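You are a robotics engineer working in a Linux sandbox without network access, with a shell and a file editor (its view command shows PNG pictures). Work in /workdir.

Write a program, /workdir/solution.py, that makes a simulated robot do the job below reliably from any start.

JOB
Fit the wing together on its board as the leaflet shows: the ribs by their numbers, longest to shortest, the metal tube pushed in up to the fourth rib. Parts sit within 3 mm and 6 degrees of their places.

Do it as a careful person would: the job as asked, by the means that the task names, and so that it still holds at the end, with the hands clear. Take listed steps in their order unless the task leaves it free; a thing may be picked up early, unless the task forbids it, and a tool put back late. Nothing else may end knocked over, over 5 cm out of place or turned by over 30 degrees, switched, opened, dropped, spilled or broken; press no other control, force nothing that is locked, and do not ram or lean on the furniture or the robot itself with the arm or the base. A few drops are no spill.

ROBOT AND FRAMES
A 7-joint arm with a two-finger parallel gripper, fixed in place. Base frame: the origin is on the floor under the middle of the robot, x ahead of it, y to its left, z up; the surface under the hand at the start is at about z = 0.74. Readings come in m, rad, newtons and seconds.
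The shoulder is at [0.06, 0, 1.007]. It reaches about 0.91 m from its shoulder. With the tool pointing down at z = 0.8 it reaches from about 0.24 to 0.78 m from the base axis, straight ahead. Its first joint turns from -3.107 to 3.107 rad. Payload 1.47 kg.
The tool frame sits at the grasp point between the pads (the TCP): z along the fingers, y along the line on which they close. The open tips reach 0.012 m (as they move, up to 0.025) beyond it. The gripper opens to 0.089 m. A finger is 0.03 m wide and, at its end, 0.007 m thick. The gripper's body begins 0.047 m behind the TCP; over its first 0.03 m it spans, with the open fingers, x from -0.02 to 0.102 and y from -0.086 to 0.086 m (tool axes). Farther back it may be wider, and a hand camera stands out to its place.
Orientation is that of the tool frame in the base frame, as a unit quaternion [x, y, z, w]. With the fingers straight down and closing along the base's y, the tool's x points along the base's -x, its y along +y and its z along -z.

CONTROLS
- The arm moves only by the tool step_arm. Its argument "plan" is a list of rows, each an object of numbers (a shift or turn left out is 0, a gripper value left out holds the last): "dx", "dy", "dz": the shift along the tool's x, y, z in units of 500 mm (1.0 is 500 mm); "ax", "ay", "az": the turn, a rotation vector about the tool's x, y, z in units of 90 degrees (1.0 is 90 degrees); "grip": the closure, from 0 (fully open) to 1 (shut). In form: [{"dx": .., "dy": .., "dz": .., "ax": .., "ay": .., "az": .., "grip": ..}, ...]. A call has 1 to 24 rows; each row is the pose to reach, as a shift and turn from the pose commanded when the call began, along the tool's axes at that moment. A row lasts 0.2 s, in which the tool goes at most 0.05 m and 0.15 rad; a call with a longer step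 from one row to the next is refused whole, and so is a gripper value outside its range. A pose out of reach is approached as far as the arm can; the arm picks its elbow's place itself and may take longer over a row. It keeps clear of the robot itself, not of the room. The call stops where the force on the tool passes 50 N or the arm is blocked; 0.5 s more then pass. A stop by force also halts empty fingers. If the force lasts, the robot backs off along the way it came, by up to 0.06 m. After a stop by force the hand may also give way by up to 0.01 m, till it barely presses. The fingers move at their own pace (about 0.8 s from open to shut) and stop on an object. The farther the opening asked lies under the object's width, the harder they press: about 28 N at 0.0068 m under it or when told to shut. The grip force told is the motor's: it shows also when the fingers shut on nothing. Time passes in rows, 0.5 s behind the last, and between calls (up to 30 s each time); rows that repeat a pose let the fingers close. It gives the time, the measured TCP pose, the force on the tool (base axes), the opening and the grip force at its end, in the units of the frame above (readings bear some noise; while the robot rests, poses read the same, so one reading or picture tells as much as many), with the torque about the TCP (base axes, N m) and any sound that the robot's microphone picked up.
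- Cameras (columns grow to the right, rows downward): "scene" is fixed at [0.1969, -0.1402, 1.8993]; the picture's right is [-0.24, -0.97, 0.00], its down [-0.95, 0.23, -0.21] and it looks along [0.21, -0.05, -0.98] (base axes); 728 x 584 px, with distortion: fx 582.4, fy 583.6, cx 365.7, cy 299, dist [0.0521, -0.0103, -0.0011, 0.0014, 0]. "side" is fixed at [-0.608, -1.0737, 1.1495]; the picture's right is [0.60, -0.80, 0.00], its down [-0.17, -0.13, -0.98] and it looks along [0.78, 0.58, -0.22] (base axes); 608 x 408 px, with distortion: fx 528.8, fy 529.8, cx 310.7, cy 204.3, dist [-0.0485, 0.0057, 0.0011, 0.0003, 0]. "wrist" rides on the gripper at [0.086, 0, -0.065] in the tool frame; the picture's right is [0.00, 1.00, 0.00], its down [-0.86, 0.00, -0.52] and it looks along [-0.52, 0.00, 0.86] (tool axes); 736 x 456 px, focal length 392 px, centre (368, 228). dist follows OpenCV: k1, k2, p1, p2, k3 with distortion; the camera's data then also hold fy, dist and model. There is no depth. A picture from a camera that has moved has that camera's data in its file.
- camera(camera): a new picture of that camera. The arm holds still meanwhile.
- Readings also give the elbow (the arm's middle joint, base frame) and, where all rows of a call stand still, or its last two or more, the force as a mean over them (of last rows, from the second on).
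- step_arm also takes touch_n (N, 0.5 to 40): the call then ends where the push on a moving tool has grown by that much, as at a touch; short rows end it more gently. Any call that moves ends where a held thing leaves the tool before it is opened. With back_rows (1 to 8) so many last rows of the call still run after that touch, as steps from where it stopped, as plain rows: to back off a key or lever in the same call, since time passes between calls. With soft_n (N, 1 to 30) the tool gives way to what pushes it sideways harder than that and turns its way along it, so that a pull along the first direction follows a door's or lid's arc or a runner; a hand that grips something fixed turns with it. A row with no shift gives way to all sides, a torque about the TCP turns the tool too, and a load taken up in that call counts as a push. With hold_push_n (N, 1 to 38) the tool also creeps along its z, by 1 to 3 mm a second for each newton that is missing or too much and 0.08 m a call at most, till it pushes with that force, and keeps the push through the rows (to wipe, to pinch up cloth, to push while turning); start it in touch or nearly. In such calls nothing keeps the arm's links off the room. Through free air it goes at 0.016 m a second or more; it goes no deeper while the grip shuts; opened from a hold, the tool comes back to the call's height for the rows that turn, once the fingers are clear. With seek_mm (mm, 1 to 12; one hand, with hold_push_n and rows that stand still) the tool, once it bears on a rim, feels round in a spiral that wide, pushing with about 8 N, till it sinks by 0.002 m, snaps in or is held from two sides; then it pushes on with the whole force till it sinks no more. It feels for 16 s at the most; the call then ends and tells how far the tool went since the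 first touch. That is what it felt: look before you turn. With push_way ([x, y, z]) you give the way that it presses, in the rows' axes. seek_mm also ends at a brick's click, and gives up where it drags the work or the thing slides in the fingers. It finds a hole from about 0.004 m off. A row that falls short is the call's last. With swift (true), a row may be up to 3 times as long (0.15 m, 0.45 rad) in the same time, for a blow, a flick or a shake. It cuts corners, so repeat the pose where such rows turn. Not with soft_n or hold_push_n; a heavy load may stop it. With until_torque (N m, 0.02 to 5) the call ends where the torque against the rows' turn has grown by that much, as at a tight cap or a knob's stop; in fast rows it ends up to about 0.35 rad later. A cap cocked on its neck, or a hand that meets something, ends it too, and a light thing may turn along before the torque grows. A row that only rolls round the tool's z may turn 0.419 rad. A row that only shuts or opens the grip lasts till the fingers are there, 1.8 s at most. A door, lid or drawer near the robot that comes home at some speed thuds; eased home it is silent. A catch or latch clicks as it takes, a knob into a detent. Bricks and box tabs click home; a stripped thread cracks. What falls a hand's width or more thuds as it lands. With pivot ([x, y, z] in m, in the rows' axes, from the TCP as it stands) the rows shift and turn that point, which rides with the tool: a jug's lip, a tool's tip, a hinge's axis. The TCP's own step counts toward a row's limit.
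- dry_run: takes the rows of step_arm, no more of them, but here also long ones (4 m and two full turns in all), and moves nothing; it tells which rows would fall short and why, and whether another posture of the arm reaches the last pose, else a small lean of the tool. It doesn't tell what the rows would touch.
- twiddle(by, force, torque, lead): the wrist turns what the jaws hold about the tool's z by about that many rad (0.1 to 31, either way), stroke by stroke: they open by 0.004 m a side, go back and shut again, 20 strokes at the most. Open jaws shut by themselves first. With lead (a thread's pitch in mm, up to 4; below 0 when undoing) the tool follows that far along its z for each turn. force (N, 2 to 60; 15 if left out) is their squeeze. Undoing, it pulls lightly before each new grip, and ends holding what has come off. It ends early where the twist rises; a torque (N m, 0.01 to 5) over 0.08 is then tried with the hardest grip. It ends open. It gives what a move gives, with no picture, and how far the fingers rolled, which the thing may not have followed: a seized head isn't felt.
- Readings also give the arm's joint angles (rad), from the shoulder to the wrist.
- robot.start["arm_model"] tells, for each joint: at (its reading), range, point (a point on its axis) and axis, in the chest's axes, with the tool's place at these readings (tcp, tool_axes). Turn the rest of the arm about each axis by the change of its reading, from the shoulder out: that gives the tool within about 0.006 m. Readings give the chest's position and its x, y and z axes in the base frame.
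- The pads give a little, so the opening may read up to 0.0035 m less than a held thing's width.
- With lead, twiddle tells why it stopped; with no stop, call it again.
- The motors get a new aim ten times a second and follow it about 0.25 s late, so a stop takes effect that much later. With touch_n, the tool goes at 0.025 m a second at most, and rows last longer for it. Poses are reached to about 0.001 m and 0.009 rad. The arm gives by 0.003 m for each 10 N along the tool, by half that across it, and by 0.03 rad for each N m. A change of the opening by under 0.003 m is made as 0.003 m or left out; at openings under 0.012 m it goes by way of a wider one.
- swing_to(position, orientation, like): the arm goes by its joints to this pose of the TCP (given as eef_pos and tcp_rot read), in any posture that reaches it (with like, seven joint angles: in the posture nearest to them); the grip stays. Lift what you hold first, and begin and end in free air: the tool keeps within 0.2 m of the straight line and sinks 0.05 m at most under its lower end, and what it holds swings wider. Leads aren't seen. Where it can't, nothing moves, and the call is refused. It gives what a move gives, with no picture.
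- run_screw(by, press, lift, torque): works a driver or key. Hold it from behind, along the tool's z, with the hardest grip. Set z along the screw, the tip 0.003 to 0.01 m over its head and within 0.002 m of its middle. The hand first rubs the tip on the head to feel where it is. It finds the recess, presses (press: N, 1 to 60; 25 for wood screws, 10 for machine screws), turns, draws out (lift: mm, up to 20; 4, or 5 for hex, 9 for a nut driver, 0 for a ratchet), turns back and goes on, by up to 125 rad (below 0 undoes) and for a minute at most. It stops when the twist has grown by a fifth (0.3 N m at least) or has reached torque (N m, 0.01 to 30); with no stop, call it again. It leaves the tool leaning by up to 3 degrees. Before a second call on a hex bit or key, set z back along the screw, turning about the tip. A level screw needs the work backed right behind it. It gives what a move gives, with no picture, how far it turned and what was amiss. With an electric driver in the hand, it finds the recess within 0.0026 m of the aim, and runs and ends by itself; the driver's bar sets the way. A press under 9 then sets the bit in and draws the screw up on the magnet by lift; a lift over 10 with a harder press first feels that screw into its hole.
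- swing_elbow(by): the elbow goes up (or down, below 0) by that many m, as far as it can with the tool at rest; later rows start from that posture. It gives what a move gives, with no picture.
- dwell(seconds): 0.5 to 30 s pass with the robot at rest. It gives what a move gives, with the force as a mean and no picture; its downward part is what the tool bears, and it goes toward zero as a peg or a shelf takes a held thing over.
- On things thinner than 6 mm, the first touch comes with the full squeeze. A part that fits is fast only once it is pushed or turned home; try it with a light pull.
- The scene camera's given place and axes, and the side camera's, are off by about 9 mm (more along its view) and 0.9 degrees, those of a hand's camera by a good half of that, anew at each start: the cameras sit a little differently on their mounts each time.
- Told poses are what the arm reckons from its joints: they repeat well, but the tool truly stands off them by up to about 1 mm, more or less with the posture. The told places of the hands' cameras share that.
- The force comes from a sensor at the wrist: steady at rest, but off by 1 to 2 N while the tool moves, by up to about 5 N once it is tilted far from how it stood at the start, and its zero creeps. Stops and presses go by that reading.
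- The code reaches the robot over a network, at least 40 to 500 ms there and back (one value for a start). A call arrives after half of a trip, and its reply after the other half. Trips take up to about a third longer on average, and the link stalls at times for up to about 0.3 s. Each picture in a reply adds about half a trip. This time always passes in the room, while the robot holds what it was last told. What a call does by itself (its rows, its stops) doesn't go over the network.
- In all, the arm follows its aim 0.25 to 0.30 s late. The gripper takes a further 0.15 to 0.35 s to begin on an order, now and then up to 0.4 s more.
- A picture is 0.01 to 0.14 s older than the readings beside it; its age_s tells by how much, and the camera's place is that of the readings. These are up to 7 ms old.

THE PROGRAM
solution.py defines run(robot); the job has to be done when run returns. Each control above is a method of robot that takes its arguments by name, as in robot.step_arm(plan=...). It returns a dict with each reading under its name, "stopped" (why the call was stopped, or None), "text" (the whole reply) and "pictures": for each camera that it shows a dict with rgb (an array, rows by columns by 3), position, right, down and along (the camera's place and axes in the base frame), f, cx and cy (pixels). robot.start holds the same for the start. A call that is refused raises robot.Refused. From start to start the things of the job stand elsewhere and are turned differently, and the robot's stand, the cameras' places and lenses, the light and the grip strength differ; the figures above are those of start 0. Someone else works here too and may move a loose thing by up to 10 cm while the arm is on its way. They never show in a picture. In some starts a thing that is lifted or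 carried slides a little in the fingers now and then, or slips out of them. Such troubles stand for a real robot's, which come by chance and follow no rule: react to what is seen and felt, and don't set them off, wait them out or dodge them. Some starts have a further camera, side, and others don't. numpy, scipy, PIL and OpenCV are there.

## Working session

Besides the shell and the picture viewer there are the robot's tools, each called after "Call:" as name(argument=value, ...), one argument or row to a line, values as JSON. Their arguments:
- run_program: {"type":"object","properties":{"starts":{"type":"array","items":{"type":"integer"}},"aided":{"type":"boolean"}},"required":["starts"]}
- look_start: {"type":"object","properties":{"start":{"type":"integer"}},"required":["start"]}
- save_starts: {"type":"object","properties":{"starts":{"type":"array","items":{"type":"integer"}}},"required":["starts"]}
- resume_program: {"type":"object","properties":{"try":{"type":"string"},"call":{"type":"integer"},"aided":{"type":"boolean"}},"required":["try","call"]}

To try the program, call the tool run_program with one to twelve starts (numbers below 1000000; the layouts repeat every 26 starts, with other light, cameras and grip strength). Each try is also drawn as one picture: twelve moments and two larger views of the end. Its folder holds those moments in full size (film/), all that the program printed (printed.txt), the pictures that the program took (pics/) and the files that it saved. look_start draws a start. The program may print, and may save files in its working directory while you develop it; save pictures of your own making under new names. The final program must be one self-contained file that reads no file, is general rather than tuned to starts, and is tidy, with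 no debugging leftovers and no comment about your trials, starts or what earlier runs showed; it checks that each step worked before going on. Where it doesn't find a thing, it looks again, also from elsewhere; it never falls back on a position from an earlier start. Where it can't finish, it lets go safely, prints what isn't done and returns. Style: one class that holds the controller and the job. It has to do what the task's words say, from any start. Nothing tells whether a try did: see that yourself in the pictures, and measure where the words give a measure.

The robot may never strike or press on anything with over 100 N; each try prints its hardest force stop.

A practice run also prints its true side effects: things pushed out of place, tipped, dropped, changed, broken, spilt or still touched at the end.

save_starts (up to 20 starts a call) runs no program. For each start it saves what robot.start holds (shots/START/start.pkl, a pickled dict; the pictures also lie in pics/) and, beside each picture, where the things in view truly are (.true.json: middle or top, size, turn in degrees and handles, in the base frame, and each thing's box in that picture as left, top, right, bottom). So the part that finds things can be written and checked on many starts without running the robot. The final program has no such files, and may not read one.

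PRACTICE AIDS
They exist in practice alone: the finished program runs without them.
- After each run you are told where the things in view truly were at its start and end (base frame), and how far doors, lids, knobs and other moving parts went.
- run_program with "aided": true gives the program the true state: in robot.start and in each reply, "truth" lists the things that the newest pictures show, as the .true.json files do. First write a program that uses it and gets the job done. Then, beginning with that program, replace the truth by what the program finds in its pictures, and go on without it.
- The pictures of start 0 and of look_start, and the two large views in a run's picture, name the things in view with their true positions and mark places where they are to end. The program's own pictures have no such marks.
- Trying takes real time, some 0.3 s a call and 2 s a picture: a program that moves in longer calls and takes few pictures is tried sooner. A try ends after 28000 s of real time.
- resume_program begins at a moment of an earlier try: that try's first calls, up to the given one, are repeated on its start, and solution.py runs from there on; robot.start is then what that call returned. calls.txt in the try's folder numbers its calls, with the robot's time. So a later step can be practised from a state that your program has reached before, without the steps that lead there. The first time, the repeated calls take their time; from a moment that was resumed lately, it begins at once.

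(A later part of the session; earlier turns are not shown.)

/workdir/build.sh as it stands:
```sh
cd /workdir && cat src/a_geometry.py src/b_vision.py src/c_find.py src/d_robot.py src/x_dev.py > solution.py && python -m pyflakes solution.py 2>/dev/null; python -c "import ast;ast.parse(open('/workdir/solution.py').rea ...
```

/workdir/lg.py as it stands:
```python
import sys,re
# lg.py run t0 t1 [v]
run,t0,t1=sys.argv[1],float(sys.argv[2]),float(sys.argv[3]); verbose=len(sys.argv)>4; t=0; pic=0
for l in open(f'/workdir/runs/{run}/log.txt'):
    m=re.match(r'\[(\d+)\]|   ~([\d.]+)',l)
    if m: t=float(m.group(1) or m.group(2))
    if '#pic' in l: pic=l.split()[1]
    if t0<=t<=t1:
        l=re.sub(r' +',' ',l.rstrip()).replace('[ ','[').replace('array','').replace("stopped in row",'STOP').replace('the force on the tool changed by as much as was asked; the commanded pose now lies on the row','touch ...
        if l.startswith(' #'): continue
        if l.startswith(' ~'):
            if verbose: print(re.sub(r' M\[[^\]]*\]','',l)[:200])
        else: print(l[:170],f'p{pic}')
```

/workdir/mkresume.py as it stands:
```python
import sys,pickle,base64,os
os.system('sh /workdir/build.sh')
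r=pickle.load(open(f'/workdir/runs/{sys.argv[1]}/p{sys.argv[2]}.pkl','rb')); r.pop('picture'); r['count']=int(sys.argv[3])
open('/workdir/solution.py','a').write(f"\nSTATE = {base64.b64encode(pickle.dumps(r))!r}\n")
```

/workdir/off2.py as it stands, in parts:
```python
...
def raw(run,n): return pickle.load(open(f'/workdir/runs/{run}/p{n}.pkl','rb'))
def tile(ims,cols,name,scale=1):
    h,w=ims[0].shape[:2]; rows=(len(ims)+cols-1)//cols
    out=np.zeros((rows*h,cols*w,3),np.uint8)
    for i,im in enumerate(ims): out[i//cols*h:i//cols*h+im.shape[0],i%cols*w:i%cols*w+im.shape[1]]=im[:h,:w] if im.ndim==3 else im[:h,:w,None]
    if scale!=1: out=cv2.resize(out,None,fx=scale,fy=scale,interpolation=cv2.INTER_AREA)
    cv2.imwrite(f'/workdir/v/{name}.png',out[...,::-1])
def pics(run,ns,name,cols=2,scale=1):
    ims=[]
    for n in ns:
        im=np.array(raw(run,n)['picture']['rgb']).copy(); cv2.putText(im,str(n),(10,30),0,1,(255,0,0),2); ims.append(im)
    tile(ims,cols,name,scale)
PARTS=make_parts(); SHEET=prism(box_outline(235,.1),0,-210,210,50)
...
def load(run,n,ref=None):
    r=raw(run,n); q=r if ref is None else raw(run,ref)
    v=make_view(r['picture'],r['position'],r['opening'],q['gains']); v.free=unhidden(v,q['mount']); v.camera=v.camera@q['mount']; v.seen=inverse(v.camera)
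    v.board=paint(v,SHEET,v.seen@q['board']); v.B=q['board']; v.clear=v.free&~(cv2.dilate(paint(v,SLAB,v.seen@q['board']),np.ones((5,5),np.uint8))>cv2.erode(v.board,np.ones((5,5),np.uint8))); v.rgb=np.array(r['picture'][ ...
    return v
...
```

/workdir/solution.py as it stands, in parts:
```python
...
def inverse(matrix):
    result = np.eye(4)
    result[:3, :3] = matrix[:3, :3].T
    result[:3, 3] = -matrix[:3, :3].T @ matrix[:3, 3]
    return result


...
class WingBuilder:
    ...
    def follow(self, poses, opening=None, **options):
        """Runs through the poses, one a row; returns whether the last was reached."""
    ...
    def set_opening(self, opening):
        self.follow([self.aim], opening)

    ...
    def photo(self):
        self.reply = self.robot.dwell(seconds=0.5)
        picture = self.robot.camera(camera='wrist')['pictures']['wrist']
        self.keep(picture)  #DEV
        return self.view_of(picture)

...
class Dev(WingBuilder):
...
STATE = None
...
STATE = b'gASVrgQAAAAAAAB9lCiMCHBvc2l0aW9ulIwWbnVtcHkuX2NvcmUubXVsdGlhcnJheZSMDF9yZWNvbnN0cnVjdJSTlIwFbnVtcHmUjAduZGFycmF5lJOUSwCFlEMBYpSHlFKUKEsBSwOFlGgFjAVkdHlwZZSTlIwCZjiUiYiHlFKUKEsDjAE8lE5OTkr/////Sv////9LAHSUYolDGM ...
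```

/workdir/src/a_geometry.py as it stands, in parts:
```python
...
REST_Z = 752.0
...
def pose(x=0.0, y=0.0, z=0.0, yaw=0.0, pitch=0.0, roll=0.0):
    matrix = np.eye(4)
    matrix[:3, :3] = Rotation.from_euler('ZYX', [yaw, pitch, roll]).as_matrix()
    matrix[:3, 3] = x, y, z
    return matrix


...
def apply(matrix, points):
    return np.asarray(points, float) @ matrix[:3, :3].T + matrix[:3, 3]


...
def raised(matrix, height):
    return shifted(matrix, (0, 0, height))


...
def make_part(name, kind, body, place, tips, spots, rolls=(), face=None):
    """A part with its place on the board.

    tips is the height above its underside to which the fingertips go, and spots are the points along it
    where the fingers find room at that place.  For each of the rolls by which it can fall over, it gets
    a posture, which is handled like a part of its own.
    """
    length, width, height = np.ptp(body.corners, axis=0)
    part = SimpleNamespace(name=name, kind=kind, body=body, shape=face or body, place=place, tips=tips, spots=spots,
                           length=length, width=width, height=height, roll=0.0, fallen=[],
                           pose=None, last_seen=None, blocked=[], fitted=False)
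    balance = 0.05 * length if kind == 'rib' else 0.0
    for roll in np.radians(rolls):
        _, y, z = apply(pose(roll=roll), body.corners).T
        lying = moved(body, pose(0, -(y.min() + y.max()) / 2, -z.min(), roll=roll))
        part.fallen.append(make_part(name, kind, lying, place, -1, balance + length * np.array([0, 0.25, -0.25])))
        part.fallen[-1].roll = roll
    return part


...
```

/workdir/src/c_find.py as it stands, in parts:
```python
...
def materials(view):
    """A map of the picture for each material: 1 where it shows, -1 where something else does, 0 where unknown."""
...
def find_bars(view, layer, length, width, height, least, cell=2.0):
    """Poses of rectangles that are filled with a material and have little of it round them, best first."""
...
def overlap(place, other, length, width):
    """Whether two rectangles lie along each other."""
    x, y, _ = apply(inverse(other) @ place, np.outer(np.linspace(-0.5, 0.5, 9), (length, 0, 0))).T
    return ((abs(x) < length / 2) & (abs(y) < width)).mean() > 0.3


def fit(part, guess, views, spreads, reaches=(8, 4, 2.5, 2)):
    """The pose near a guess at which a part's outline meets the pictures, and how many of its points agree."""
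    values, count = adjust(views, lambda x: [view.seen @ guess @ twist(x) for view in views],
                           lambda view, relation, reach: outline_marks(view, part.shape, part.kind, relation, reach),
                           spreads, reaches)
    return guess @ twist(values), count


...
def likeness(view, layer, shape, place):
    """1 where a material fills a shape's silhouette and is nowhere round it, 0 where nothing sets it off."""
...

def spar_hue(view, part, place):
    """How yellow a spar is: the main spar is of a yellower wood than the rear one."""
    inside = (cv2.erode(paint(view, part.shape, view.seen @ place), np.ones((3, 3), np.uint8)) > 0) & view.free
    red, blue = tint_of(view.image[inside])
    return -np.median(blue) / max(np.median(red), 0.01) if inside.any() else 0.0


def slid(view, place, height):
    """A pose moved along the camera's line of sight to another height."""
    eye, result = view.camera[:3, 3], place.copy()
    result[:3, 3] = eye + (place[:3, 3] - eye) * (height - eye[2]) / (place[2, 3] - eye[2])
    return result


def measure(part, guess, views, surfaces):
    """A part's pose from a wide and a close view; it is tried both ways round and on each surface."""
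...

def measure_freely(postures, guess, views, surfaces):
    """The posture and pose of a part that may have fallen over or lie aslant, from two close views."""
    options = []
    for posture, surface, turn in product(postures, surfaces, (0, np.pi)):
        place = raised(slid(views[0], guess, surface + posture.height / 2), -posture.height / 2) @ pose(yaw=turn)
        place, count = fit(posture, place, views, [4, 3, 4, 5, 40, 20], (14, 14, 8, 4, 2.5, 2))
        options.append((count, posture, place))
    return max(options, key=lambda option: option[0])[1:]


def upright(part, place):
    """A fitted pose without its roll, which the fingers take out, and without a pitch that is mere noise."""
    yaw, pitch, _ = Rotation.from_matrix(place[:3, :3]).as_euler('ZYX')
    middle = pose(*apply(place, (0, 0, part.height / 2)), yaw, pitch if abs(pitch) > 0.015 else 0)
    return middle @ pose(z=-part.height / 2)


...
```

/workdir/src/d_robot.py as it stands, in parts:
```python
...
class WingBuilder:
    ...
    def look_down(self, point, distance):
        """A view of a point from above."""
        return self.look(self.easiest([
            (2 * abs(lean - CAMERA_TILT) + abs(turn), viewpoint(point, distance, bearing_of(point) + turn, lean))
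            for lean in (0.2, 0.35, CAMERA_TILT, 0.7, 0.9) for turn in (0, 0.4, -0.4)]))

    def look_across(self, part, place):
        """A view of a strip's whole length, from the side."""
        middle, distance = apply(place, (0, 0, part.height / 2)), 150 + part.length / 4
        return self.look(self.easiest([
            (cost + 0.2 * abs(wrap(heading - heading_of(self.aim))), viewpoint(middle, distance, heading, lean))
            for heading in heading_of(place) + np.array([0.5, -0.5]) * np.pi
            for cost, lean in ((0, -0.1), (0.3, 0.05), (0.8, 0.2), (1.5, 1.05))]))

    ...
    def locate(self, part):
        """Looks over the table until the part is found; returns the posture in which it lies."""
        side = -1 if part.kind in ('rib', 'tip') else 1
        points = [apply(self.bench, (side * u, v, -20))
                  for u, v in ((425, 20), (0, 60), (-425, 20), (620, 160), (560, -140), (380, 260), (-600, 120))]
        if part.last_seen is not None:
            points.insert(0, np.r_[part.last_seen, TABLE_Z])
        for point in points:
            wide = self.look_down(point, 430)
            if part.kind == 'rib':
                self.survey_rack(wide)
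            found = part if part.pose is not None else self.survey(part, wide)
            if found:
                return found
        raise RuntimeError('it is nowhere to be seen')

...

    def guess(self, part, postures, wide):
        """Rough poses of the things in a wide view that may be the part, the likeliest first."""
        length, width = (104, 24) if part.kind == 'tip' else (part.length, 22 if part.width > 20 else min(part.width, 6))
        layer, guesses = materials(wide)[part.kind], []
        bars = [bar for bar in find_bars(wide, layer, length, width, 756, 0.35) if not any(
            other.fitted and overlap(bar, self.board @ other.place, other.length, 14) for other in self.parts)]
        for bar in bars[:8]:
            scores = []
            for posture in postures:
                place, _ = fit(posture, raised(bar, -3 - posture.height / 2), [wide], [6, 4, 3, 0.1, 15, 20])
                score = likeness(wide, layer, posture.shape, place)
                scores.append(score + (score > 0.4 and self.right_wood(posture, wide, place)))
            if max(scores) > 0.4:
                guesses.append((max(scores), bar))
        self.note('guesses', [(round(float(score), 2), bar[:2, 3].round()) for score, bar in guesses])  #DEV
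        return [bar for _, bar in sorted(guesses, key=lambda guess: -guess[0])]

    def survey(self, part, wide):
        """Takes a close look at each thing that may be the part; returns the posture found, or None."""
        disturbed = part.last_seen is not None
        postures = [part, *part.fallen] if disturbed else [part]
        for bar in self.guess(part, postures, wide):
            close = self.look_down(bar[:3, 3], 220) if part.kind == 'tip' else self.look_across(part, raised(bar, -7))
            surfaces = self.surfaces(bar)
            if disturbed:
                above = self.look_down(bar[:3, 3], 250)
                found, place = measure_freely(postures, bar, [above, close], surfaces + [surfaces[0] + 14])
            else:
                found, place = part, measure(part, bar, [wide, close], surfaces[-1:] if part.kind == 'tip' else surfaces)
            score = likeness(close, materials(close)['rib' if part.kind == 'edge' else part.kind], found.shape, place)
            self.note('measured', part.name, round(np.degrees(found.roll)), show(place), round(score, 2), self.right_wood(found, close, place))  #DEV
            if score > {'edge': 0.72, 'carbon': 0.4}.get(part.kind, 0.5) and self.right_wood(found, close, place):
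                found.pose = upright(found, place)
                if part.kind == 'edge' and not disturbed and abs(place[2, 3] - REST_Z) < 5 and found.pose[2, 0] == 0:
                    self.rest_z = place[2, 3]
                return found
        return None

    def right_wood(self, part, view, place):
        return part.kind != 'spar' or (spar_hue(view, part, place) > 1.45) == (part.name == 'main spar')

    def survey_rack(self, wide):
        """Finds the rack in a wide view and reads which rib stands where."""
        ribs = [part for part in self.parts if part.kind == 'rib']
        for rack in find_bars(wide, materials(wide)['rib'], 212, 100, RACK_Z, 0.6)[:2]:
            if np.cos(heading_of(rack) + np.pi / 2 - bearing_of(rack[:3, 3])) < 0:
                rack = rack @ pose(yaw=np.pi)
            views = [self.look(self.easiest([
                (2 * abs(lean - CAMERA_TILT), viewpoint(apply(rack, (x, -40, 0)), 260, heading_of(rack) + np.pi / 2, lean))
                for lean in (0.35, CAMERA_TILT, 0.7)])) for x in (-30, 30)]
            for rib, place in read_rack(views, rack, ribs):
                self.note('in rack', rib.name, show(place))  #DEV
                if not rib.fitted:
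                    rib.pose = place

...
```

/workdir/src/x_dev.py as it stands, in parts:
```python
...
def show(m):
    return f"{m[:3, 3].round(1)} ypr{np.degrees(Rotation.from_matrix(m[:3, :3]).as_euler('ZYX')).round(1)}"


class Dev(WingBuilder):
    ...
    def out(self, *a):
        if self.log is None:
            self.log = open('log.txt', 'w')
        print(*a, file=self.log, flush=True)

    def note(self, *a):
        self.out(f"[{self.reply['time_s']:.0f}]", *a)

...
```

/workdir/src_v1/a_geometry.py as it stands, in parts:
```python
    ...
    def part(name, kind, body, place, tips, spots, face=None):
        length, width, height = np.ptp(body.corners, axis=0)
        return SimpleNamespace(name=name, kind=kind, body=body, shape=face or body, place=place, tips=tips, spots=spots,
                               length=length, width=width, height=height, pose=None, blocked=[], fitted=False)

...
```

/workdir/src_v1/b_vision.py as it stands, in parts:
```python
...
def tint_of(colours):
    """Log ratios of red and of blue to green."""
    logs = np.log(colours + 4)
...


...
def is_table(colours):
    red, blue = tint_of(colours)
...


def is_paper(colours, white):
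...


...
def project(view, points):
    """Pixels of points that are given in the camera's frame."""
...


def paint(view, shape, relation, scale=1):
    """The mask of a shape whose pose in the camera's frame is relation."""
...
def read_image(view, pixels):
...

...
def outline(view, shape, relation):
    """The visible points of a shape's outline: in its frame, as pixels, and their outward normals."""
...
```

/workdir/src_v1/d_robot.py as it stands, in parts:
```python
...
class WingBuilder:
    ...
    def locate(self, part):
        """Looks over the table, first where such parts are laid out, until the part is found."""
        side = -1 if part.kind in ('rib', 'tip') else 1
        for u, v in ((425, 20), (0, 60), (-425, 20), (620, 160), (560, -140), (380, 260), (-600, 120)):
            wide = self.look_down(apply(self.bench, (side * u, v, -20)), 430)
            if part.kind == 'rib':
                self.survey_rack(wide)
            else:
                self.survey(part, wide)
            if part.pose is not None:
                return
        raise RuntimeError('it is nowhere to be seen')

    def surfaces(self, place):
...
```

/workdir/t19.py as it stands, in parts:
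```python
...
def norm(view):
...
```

View /workdir/v/a.png

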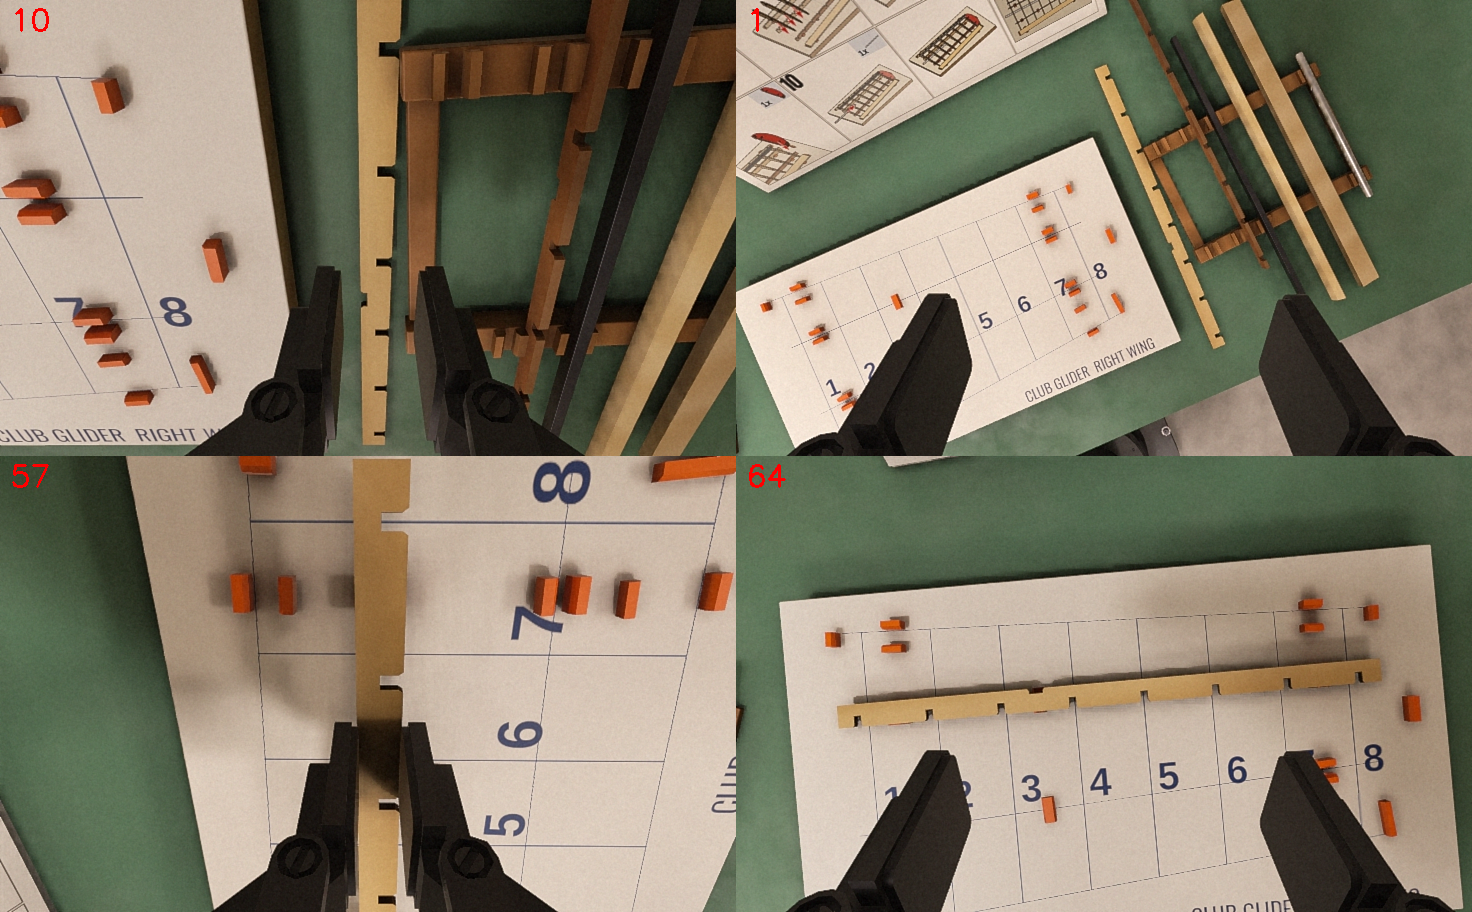

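```bash
cd /workdir && cat > t22.py <<'E'
from off2 import *
import re,sys
run=sys.argv[1]; n=0; seen=[]
for l in open(f'runs/{run}/log.txt'):
    if '#pic' in l: n=int(l.split()[1])
    m=re.match(r'\[\d+\] measured (.*?) (-?\d+) \[(.*?)\] ypr\[(.*?)\] (\S+)',l)
    if m:
        p=[q for q in PARTS if q.name==m.group(1)][0]
        pl=pose(*map(float,m.group(3).split()),*np.radians(list(map(float,m.group(4).split()))))
        if any(np.linalg.norm(pl[:2,3]-s)<8 for s in seen): continue
        seen.append(pl[:2,3])
        close,above=load(run,n-1),load(run,n)
        for p in (PARTS[0],PARTS[1],PARTS[2]):
            t=time.time()
            f,place=measure_freely([p,*p.fallen],raised(pl,756-pl[2,3]),[above,close],[740,752,766])
            _,count=fit(f,place,[above,close],[.01]*6,(2,))
            total=sum(len(outline(v,f.shape,v.seen@place)[0]) for v in (above,close))
            print(n,p.name[:4],round(np.degrees(f.roll)),place[:3,3].round(),count,round(count/total,2),[round(likeness(v,materials(v)['rib'],f.shape,place),2) for v in (above,close)],round(spar_hue(close,f,place),2),round(spar_hue(above,f,place),2),round(time.time()-t,1))
E
python t22.py 014_start5
```

```text
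3 main 0 [759. 172. 751.] 500 0.73 [0.84, 0.85] 1.23 1.23 1.2
3 rear 0 [759. 172. 752.] 572 0.87 [0.86, 0.87] 1.24 1.23 1.1
3 lead 0 [761. 171. 751.] 171 0.29 [0.45, 0.83] 1.24 1.72 0.9
9 main 90 [667. 175. 740.] 464 0.65 [0.95, 0.87] 2.38 2.5 1.1
9 rear 90 [668. 175. 741.] 337 0.49 [0.89, 0.91] 2.38 2.51 1.1
9 lead 90 [671. 179. 743.] 426 0.75 [0.92, 0.86] 2.4 2.51 0.9
18 main 0 [741. 180. 741.] 110 0.17 [0.19, 0.2] 1.92 1.34 1.1
18 rear 0 [742. 179. 741.] 114 0.19 [0.2, 0.2] 1.92 1.34 1.0
18 lead -120 [747. 182. 749.] 22 0.04 [0.33, 0.14] 2.05 1.35 0.8
29 main 0 [785. 140. 740.] 99 0.16 [0.2, 0.2] 1.69 1.24 1.1
29 rear 0 [784. 141. 740.] 97 0.16 [0.21, 0.2] 1.68 1.22 1.0
29 lead -120 [788. 146. 751.] 30 0.06 [0.4, 0.2] 2.1 1.24 0.8
45 main 90 [737. 231. 740.] 91 0.13 [0.31, 0.31] 2.6 2.42 1.1
45 rear 0 [739. 232. 734.] 89 0.13 [0.19, 0.27] 2.52 2.27 1.1
45 lead 0 [721. 215. 720.] 131 0.23 [0.16, 0.66] 2.55 2.42 0.8
47 main 0 [830. 101. 740.] 96 0.15 [0.15, 0.16] 2.07 2.39 1.1
47 rear 0 [829. 102. 740.] 88 0.14 [0.17, 0.17] 2.02 2.21 1.1
47 lead -120 [836. 103. 752.] 32 0.06 [0.29, 0.19] 2.21 2.59 0.8
60 main 0 [780.  68. 752.] 256 0.4 [0.39, 0.46] 2.11 2.4 1.1
60 rear 0 [780.  68. 752.] 253 0.41 [0.39, 0.46] 2.11 2.39 1.1
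60 lead 90 [785.  65. 752.] 243 0.45 [0.41, 0.49] 2.11 2.41 0.8
64 main 90 [502. 368. 767.] 397 0.56 [0.55, 0.61] 2.52 2.55 1.1
64 rear 90 [501. 368. 767.] 357 0.52 [0.53, 0.58] 2.55 2.54 1.1
64 lead -120 [503. 369. 764.] 222 0.38 [0.58, 0.54] 2.48 2.5 0.9
66 main 0 [744.  11. 741.] 123 0.19 [0.21, 0.23] 2.1 2.45 1.1
66 rear 0 [743.  11. 741.] 122 0.2 [0.22, 0.22] 2.07 2.41 1.1
66 lead -120 [755.   9. 738.] 37 0.07 [0.35, 0.25] 1.77 2.68 0.8
68 main 90 [842.  97. 749.] 77 0.11 [0.23, 0.21] 1.98 2.71 1.1
68 rear 90 [842.  96. 752.] 74 0.12 [0.16, 0.17] 2.18 3.07 1.1
68 lead -120 [845.  96. 751.] 30 0.05 [0.29, 0.2] 2.34 3.13 0.8
```

```bash
cd /workdir && python - <<'E'
def sub(f,a,b):
    s=open(f).read(); assert s.count(a)==1,(f,a,s.count(a)); open(f,'w').write(s.replace(a,b))
A,C,D='src/a_geometry.py','src/c_find.py','src/d_robot.py'
sub(A,"part.fallen.append(make_part(name, kind, lying, place, -1, balance + length * np.array([0, 0.25, -0.25])))",
"part.fallen.append(make_part(name, kind, lying, place, -1, balance + length * np.array([0, -1, 1, -2, 2]) / 6.5))")
s=open(C).read()
i=s.index('def measure_freely'); j=s.index('def upright')
s=s[:i]+'''def identify(parts, guess, views, surfaces):
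    """The posture and pose that best explain a thing which may have fallen over or lie aslant.

    Also returns the share of its outline that the pictures bear out.
    """
    options = []
    for posture, surface, turn in product([p for part in parts for p in (part, *part.fallen)], surfaces, (0, np.pi)):
        place = raised(slid(views[0], guess, surface + posture.height / 2), -posture.height / 2) @ pose(yaw=turn)
        place, count = fit(posture, place, views, [4, 3, 4, 5, 40, 20], (14, 14, 8, 4, 2.5, 2))
        options.append((count, posture, place))
    count, posture, place = max(options, key=lambda option: option[0])
    return posture, place, count / max(1, sum(len(outline(view, posture.shape, view.seen @ place)[0]) for view in views))


def crowded_spots(view, part, place):
    """The points along a part where something else shows at the places that the fingers would need."""
    points = []
    for spot in part.spots:
        tips = [(spot + x, side * (part.width / 2 + y), 0) for x in range(-16, 17, 4) for y in (6, 9, 12) for side in (-1, 1)]
        colours = read_image(view, project(view, apply(view.seen @ place, tips))[None])
        if (is_table(colours) | is_paper(colours, view.white)).mean() < 0.9:
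            points.append(apply(place, (spot, 0, 0))[:2])
    return points


'''+s[j:]
open(C,'w').write(s)
s=open(D).read()
i=s.index('    def guess(self'); j=s.index('    def survey_rack')
s=s[:i]+'''    def guess(self, part, postures, wide):
        """Rough poses of the things in a wide view that may be the part, the likeliest first."""
        length, width = (104, 24) if part.kind == 'tip' else (part.length, 22 if part.width > 20 else min(part.width, 6))
        layer, guesses = materials(wide)['rib' if len(postures) > 1 and part.kind == 'spar' else part.kind], []
        bars = [bar for bar in find_bars(wide, layer, length, width, 756, 0.35) if not any(
            other.fitted and overlap(bar, self.board @ other.place, other.length, 14) for other in self.parts)]
        for bar in bars[:8]:
            scores = []
            for posture in postures:
                place, _ = fit(posture, raised(bar, -3 - posture.height / 2), [wide], [6, 4, 3, 0.1, 15, 20])
                score = likeness(wide, layer, posture.shape, place)
                scores.append(score + (score > 0.4 and right_wood(posture, wide, place)))
            if max(scores) > 0.4:
                guesses.append((max(scores), bar))
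        self.note('guesses', [(round(float(score), 2), bar[:2, 3].round()) for score, bar in guesses])  #DEV
        return [bar for _, bar in sorted(guesses, key=lambda guess: -guess[0])]

    def close_look(self, part, bar):
        return self.look_down(bar[:3, 3], 220) if part.kind == 'tip' else self.look_across(part, raised(bar, -7))

    def survey(self, part, wide):
        """Looks closely at each thing that may be the part, lying as it was laid out; returns it, or None."""
        for bar in self.guess(part, [part], wide):
            close, surfaces = self.close_look(part, bar), self.surfaces(bar)
            place = measure(part, bar, [wide, close], surfaces[-1:] if part.kind == 'tip' else surfaces)
            score = likeness(close, materials(close)['rib' if part.kind == 'edge' else part.kind], part.shape, place)
            self.note('measured', part.name, 0, show(place), round(score, 2), right_wood(part, close, place))  #DEV
            if score > {'edge': 0.72, 'carbon': 0.4}.get(part.kind, 0.5) and right_wood(part, close, place):
                part.pose = upright(part, place)
                if part.kind == 'edge' and abs(place[2, 3] - REST_Z) < 5 and part.pose[2, 0] == 0:
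                    self.rest_z = place[2, 3]
                return part
        return None

    def search(self, part, wide):
        """As survey, for a part that may lie anyhow; returns the posture in which it is found, or None."""
        alike = [other for other in self.parts if not other.fitted and other.pose is None
                 and (other.kind == part.kind or {other.kind, part.kind} == {'spar', 'edge'})]
        for bar in self.guess(part, [part, *part.fallen], wide):
            close, surfaces = self.close_look(part, bar), self.surfaces(bar)
            above = self.look_down(bar[:3, 3], 250)
            found, place, share = identify(alike, bar, [above, close], surfaces + [surfaces[0] + 14])
            self.note('identified', found.name, round(np.degrees(found.roll)), show(place), round(share, 2))  #DEV
            if found.name == part.name and share > 0.35:
                found.pose = upright(found, place)
                found.blocked += crowded_spots(above, found, found.pose)
                return found
        return None

'''+s[j:]
s=s.replace("            found = part if part.pose is not None else self.survey(part, wide)\n",
"""            if part.pose is not None:
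                return part
            found = (self.survey if part.last_seen is None and part.kind != 'rib' else self.search)(part, wide)
""")
open(D,'w').write(s)
sub(C,'''def spar_hue(view, part, place):
    """How yellow a spar is: the main spar is of a yellower wood than the rear one."""
    inside = (cv2.erode(paint(view, part.shape, view.seen @ place), np.ones((3, 3), np.uint8)) > 0) & view.free
    red, blue = tint_of(view.image[inside])
    return -np.median(blue) / max(np.median(red), 0.01) if inside.any() else 0.0
''','''def right_wood(part, view, place):
    """Tells the two spars apart: the main spar is of a yellower wood than the rear one."""
    inside = (cv2.erode(paint(view, part.shape, view.seen @ place), np.ones((3, 3), np.uint8)) > 0) & view.free
    if part.kind != 'spar' or not inside.any():
        return inside.any()
    red, blue = tint_of(view.image[inside])
    return (-np.median(blue) > 1.45 * np.median(red)) == (part.name == 'main spar')
''')
E
python mkresume.py 012_start5 10 2
```

```text
(no output)
```

Call:
resume_program(
  try="012_start5",
  call=57,
)

```text
start 5: the program ran to its end; ended at 530 s after 258 calls; force stops 0; side effects: none; picture: runs/015_start5/film.png
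truly, at the start (base frame, m): main spar middle [0.686, 0.154, 0.759], turned 48.0 degrees; rear spar middle [0.759, 0.173, 0.758], turned 48.0 degrees; leading edge middle [0.756, 0.09, 0.759], turned 48.0 degrees; trailing edge middle [0.786, 0.063, 0.756], turned 48.0 degrees; carbon spar middle [0.732, 0.111, 0.756], turned 48.0 degrees; joiner tube middle [0.816, 0.036, 0.756], turned 48.0 degrees; plywood rib middle [0.224, 0.66, 0.757], turned -63.0 degrees; plywood rib middle [0.259, 0.59, 0.757], turned -63.0 degrees; plywood rib middle [0.2, 0.707, 0.756], turned -63.0 degrees; plywood rib middle [0.282, 0.544, 0.756], turned -63.0 degrees; plywood rib middle [0.235, 0.637, 0.756], turned -63.0 degrees; plywood rib middle [0.212, 0.683, 0.755], turned -63.0 degrees; plywood rib middle [0.27, 0.567, 0.755], turned -63.0 degrees; plywood rib middle [0.247, 0.614, 0.754], turned -63.0 degrees; wing tip block middle [0.199, 0.39, 0.748], turned -136.0 degrees; rib rack middle [0.241, 0.625, 0.745], turned -63.0 degrees
truly, at the end (base frame, m): main spar middle [0.503, 0.367, 0.767], turned -45.0 degrees; rear spar middle [0.455, 0.32, 0.766], turned -42.0 degrees; leading edge middle [0.756, 0.09, 0.759], turned 48.0 degrees; trailing edge middle [0.786, 0.063, 0.756], turned 48.0 degrees; carbon spar middle [0.732, 0.111, 0.756], turned 48.0 degrees; joiner tube middle [0.816, 0.036, 0.756], turned 48.0 degrees; plywood rib middle [0.224, 0.66, 0.757], turned -63.0 degrees; plywood rib middle [0.259, 0.59, 0.757], turned -63.0 degrees; plywood rib middle [0.2, 0.707, 0.756], turned -63.0 degrees; plywood rib middle [0.282, 0.544, 0.756], turned -63.0 degrees; plywood rib middle [0.235, 0.637, 0.756], turned -63.0 degrees; plywood rib middle [0.212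, 0.683, 0.755], turned -63.0 degrees; plywood rib middle [0.27, 0.567, 0.755], turned -63.0 degrees; plywood rib middle [0.247, 0.614, 0.754], turned -63.0 degrees; wing tip block middle [0.199, 0.39, 0.748], turned -136.0 degrees; building board middle [0.477, 0.336, 0.753], turned -45.0 degrees
main spar: it still lies on its side
main spar: it slipped out of the fingers
rear spar: it slipped out of the fingers
Stopped: enough.
Not done: leading edge, trailing edge, rib 1, rib 2, rib 3, rib 4, rib 5, rib 6, rib 7, rib 8, carbon spar, tip block, tube
```

```bash
cd /workdir && python lg.py 015_start5 0 900 | cut -c1-200 | head -70
```

```text
[83] ===== main spar p0
[88] guesses [(1.89, ([667., 179.])), (1.88, ([755., 86.])), (0.82, ([757., 168.])), (1.41, ([782., 62.]))] p1
[102] identified main spar 90 [667.4 175.1 740.1] ypr[44.6 -0.1 0. ] 0.68 p3
[102] grip 0.69 [-102.8 0. 24. ] ypr[0. 0. 180.] [594.2 103. 764.1] ypr[44.6 0. 180. ] p3
[112] hover [-0. -0. 0. 0. 0. -0.6] 125 0.02 p4
[123] board [0.11 0.17 -0.11 0.09 -0.13 0.37] 479 p5
[123] in hand [0. 0.16 -0. 0. -0. 2.38] 64 p5
[127] lowered [0.3 0.3 -7. -1.9 0.6 2.7] p5
[130] TROUBLE main spar it still lies on its side p5
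[133] ===== main spar p5
[140] guesses [(1.6, ([514., 358.]))] p6
[152] identified trailing edge 0 [504.9 370.1 762.6] ypr[134.8 -0.1 -0.1] 0.58 p8
[160] guesses [(1.41, ([760., 173.])), (1.75, ([757., 95.])), (1.47, ([789., 58.])), (0.41, ([748., 181.]))] p9
[180] identified leading edge 0 [756.4 89.6 751.7] ypr[48.1 -0.1 -0.2] 0.83 p11
[203] identified trailing edge 0 [786. 63. 752.4] ypr[48.2 -0.1 0.3] 0.85 p13
[227] identified rear spar 0 [758.9 172.2 752.1] ypr[47.9 -0.1 -0. ] 0.87 p15
[248] identified main spar -90 [744.5 183.8 749. ] ypr[137.8 0.2 0. ] 0.17 p17
[259] guesses [(1.66, ([497., 374.])), (0.86, ([760., 175.])), (1.78, ([760., 96.]))] p18
[276] identified leading edge 0 [756.5 89.6 751.8] ypr[48.1 -0.1 -0.2] 0.86 p20
[291] identified main spar 90 [502.3 367.4 767. ] ypr[-45.2 0. -0. ] 0.53 p22
[291] grip 0.0 [0. 0. 24.] ypr[0. 0. 180.] [502.3 367.4 791. ] ypr[-45.2 0. 180. ] p22
[301] hover [0. -0. -0. 0. -0. -0.4] 130 0.16 p23
[336] TROUBLE main spar it slipped out of the fingers p26
[339] ===== main spar p26
[346] guesses [(0.59, ([505., 368.])), (0.85, ([756., 169.])), (1.78, ([759., 95.]))] p27
[364] identified leading edge 0 [756.3 89.7 752.2] ypr[48.1 -0.1 -0.2] 0.85 p29
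[388] identified rear spar 0 [758.8 172. 752.1] ypr[48. -0.1 -0.1] 0.86 p31
[404] identified main spar 0 [501.7 368.4 760.1] ypr[-45. 0. 0.] 0.52 p33
[404] grip 0.69 [-103. 0. 28.6] ypr[0. 0. 180.] [428.9 441.2 788.6] ypr[-45. 0. 180.] p33
[413] hover [0. -0.4 -0. -0. -0. -0.5] 76 0.5 p34
[422] board [0.2 0.04 -0.11 0.12 -0.08 0.01] 536 p35
[422] in hand [0. -0.06 0. 0. 0. 0.02] 61 p35
[427] lowered [-0.1 -0.2 -0. -2. -0.1 0.2] p35
[436] board [-0.04 0.01 -0.03 0.21 0.11 0.09] 1002 p36
[436] inspected main spar [0. 0.2 -0. -0. -2.2 1.8] 202 0.6 0.55 p36
[436] ===== rear spar p36
[443] guesses [(1.75, ([759., 172.]))] p37
[452] measured rear spar 0 [758.9 172.2 752.3] ypr[47.9 -0.1 -0.4] 0.87 True p38
[452] grip 0.69 [-103. 0. 28.1] ypr[0. 0. 180.] [689.8 95.7 780.4] ypr[47.9 0. 180. ] p38
[460] hover [0. -0.1 -0. -0. -0. 1. ] 121 0.76 p39
[470] TROUBLE rear spar it slipped out of the fingers p39
[473] ===== rear spar p39
[481] guesses [(1.63, ([452., 323.]))] p40
[495] identified rear spar 0 [454.2 320.2 759.9] ypr[-42. 0. -0.1] 0.55 p42
[495] grip 0.0 [0. 0. 28.1] ypr[0. 0. 180.] [454.2 320.2 788. ] ypr[-42. 0. 180.] p42
[505] hover [-0. -0.1 0. -0. 0. -0. ] 126 0.51 p43
[514] board [0.03 0.09 0.07 0.26 0.27 -0.12] 388 p44
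[514] in hand [0. -0.02 0. 0. -0. -0.53] 56 p44
[519] lowered [-0.2 0.1 0.3 -2.1 0.3 1.3] p44
[528] board [-0.13 0.05 -0.02 0.26 0.12 -0.49] 890 p45
[528] inspected rear spar [-0. 0.2 0.1 0. 2.6 -2.7] 190 0.9 0.71 p45
[528] ===== leading edge p45
```

```bash
cd /workdir && python lg.py 015_start5 303 340 v | cut -c1-220; python lg.py 015_start5 461 474 v | cut -c1-220; grep -A0 "#pic 2[456] " runs/015_start5/log.txt; cat > t17.py <<'E'
from off2 import *
pics('015_start5',[24,25,26,8],'a',2)
E
python t17.py
```

```text
 ~304.2 at [502.3 367.4 791. ] h-45 e[-0.1 -0. -0. -0.8 -1.8 -4.4] F[-0.3, 0.2, -0.8] o23.5 g0.0 {5}
 ~305.4 at [502.3 367.4 791. ] h-45 e[-0.2 0.2 0.3 -0.8 -1.8 -4.4] F[-0.4, 0.2, -0.6] o13.9 g27.6
 ~306.9 at [502.3 367.4 821. ] h-45 e[0.5 0.1 -0.3 -0.8 -1.8 -4.4] F[-0.6, 0.0, -0.7] o13.9 g27.8
 ~312.4 at [278.2 175.5 903.7] h129 e[0.3 -0.2 -0.1 0.1 -2.6 0.5] F[-0.4, 0.4, -0.7] o13.9 g27.9
 ~317.1 at [445.2 310. 1277.2] h129 e[-0.2 0.2 -0.7 -0.4 -2.8 1.2] F[-1.1, 1.8, 1.4] o13.9 g27.7
 ~319.8 at [445.2 310. 1277.2] h129 e[0. 0. -0.6 1.6 -1.2 2.3] F[-1.0, 2.1, 1.2] o18.0 g0.0
 ~323.8 at [445.2 310. 1277.2] h129 e[0.1 0.1 -0.7 1.6 -1.2 2.3] F[-1.0, 2.1, 1.1] o0.0 g21.8
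 ~330.1 at [278.2 175.5 903.7] h129 e[-0.3 -0.5 -0.2 -1.8 2.7 -1.3] F[-0.2, 0.2, -0.3] o0.0 g21.8
 ~335.6 at [502.1 368.1 824.7] h-45 e[-0.4 -0.3 -0.6 2.6 2.9 0.2] F[-0.2, 0.5, -0.3] o0.0 g21.9
 ~336.5 at [502.1 368.1 807.7] h-45 e[-0.2 -0.1 -0.4 2.6 2.9 0.2] F[0.1, 0.3, -0.6] o0.0 g21.9
[336] TROUBLE main spar it slipped out of the fingers p26
 ~337.8 at [502.1 368.1 807.7] h-45 e[-0.3 0.2 0.1 2.6 2.9 0.2] F[0.0, 0.1, -0.5] o11.9 g0.1
 ~339.2 at [502.1 368.1 852.7] h-45 e[-0.3 0.3 -0.1 -2.6 0.8 0.3] F[-0.6, 0.0, -0.6] o11.9 g0.0
[339] ===== main spar p26
 ~461.5 at [690. 95.6 808.4] h48 e[0.4 0.1 -0.2 2.6 -1. 1.5] F[-0.3, 0.1, -0.7] o14.5 g0.1
 ~463.6 at [690. 95.6 780.4] h48 e[0. 0.2 -0. 2.6 -1. 1.5] F[-0.5, 0.8, -0.7] o14.5 g0.0 {5}
 ~464.9 at [690. 95.6 780.4] h48 e[0.2 0.4 -0. 2.6 -1. 1.5] F[-0.5, 0.6, -0.4] o4.1 g26.2
 ~466.4 at [690. 95.6 810.4] h48 e[-0.1 0.5 -0.1 2.6 -1. 1.5] F[-0.6, 0.2, -1.1] o4.1 g26.1
 ~470.5 at [377.9 388.8 812.1] h-42 e[0.1 -0.2 -0.1 -3.3 -2. -2.8] F[0.1, 0.3, -0.7] o0.0 g7.3
[470] TROUBLE rear spar it slipped out of the fingers p39
 ~471.8 at [377.9 388.8 812.1] h-42 e[0.6 0. 0.6 -3.3 -2. -2.8] F[-0.1, 0.4, -0.6] o11.9 g0.0
 ~473.3 at [377.9 388.8 857.1] h-42 e[1. 0.5 0.2 -3.3 -2. -2.8] F[-0.5, 0.4, -0.4] o11.9 g0.0
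[473] ===== rear spar p39
   #pic 24 e[ 0.   0.  -0.6  0.1 -3.2  1.3] j[0.529, -0.038, 0.15, 2.489, 0.007, -1.408, -1.566]
--
   #pic 25 e[ 0.   0.  -0.6 -0.  -3.1  1.3] j[0.529, -0.038, 0.15, 2.489, 0.007, -1.408, -1.566]
--
   #pic 26 e[ 0.1  0.1 -0.7 -0.  -3.2  1.3] j[0.529, -0.038, 0.15, 2.489, 0.007, -1.408, -1.566]
```

View /workdir/v/a.png

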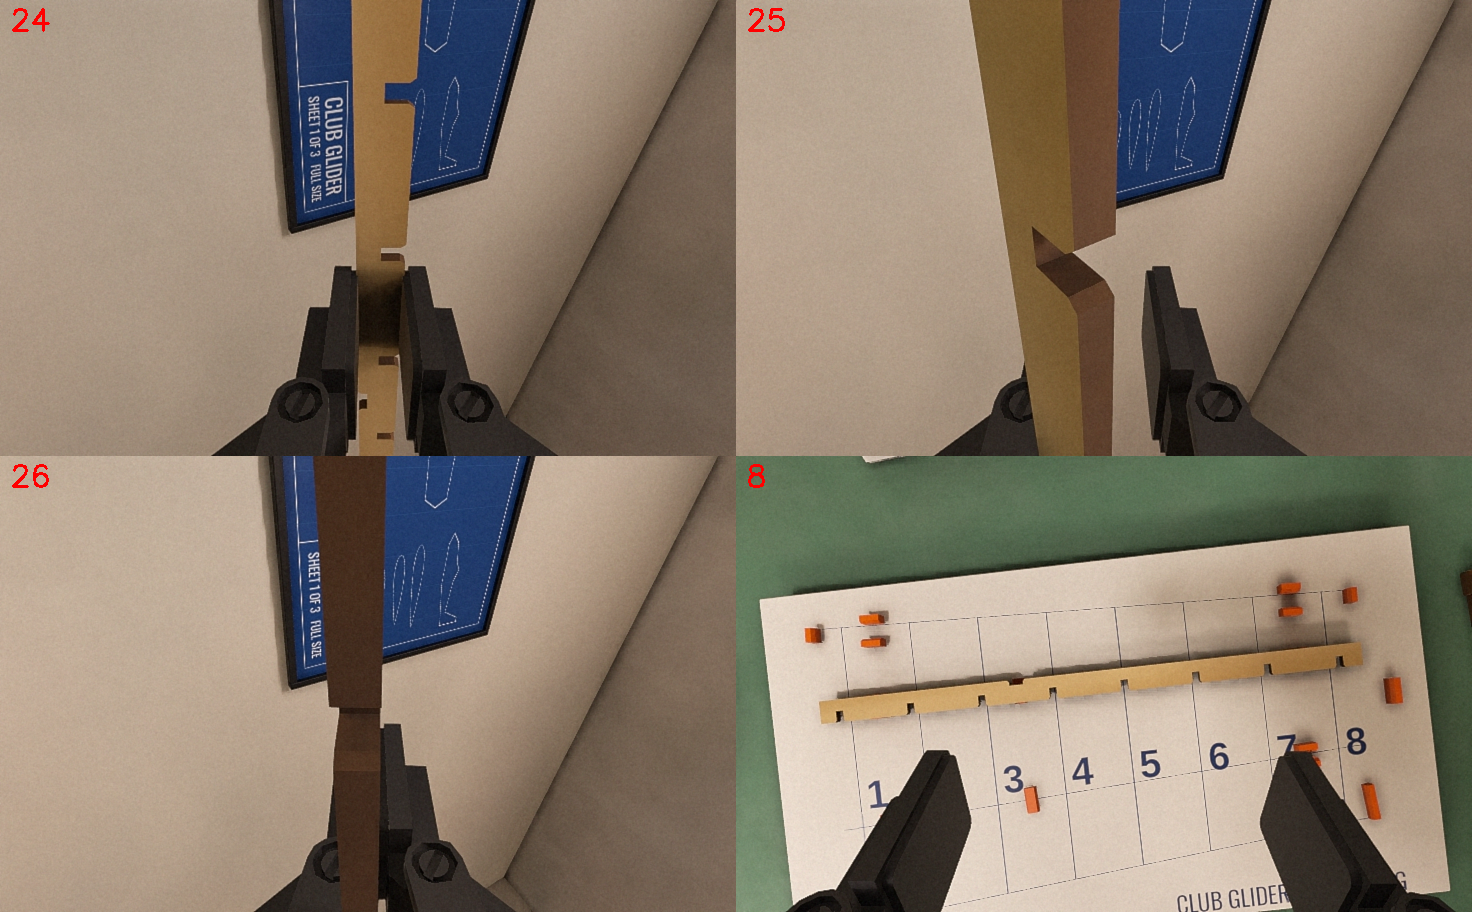

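```bash
cd /workdir && awk '$2>300 && $2<320' runs/015_start5/calls.txt; python mkresume.py 015_start5 24 1; cat >> solution.py <<'E'


def run(robot):
    d = Dev(robot)
    s = pickle.loads(base64.b64decode(STATE))
    d.mount, d.board, d.gains, d.held = s['mount'], s['board'], s['gains'], s['held']
    start = d.aim @ d.held
    at = lambda a: start @ pose(z=272, roll=-np.radians(a)) @ pose(z=-272) @ inverse(d.held)
    d.follow([at(a) for a in np.linspace(0, 90, 17)[1:]])
    d.set_opening(17.5)
    last = 90
    for a in (90, 98, 102, 105, 108, 111, 114, 117, 120, 124, 128, 134):
        d.follow([at(x) for x in np.linspace(last, a, 5)[1:]])
        last = a
        d.photo()
E
```

```text
179 300.9 s dwell
180 301.0 s camera
181 302.1 s step_arm
182 304.2 s step_arm
183 305.4 s step_arm
184 306.9 s step_arm
185 312.4 s step_arm
186 317.1 s step_arm
187 318.3 s dwell
188 318.4 s camera
189 319.8 s step_arm
```

Call:
resume_program(
  try="015_start5",
  call=185,
)

```text
start 5: the program ran to its end; ended at 353 s after 38 calls; force stops 0; side effects: wing main is still touched; picture: runs/016_start5/film.png
truly, at the start (base frame, m): main spar middle [0.686, 0.154, 0.759], turned 48.0 degrees; rear spar middle [0.759, 0.173, 0.758], turned 48.0 degrees; leading edge middle [0.756, 0.09, 0.759], turned 48.0 degrees; trailing edge middle [0.786, 0.063, 0.756], turned 48.0 degrees; carbon spar middle [0.732, 0.111, 0.756], turned 48.0 degrees; joiner tube middle [0.816, 0.036, 0.756], turned 48.0 degrees; plywood rib middle [0.224, 0.66, 0.757], turned -63.0 degrees; plywood rib middle [0.259, 0.59, 0.757], turned -63.0 degrees; plywood rib middle [0.2, 0.707, 0.756], turned -63.0 degrees; plywood rib middle [0.282, 0.544, 0.756], turned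 -63.0 degrees; plywood rib middle [0.235, 0.637, 0.756], turned -63.0 degrees; plywood rib middle [0.212, 0.683, 0.755], turned -63.0 degrees; plywood rib middle [0.27, 0.567, 0.755], turned -63.0 degrees; plywood rib middle [0.247, 0.614, 0.754], turned -63.0 degrees; wing tip block middle [0.199, 0.39, 0.748], turned -136.0 degrees; rib rack middle [0.241, 0.625, 0.745], turned -63.0 degrees
truly, at the end (base frame, m): main spar middle [0.401, 0.276, 1.289], turned 129.0 degrees; rear spar middle [0.759, 0.173, 0.758], turned 48.0 degrees; leading edge middle [0.756, 0.09, 0.759], turned 48.0 degrees; trailing edge middle [0.786, 0.063, 0.756], turned 48.0 degrees; carbon spar middle [0.732, 0.111, 0.756], turned 48.0 degrees; joiner tube middle [0.816, 0.036, 0.756], turned 48.0 degrees; plywood rib middle [0.224, 0.66, 0.757], turned -63.0 degrees; plywood rib middle [0.259, 0.59, 0.757], turned -63.0 degrees; plywood rib middle [0.2, 0.707, 0.756], turned -63.0 degrees; plywood rib middle [0.282, 0.544, 0.756], turned -63.0 degrees; plywood rib middle [0.235, 0.637, 0.756], turned -63.0 degrees; plywood rib middle [0.212, 0.683, 0.755], turned -63.0 degrees; plywood rib middle [0.27, 0.567, 0.755], turned -63.0 degrees; plywood rib middle [0.247, 0.614, 0.754], turned -63.0 degrees; wing tip block middle [0.199, 0.39, 0.748], turned -136.0 degrees
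```

```bash
cd /workdir && cat > t17.py <<'E'
from off2 import *
import sys
ims=[]
for n in range(1,13):
    im=np.array(raw(sys.argv[1],n)['picture']['rgb'])[:,240:490].copy(); cv2.putText(im,str(n),(10,30),0,1,(255,0,0),2); ims.append(im)
tile(ims,6,'a')
E
python t17.py 016_start5
```

```text
(no output)
```

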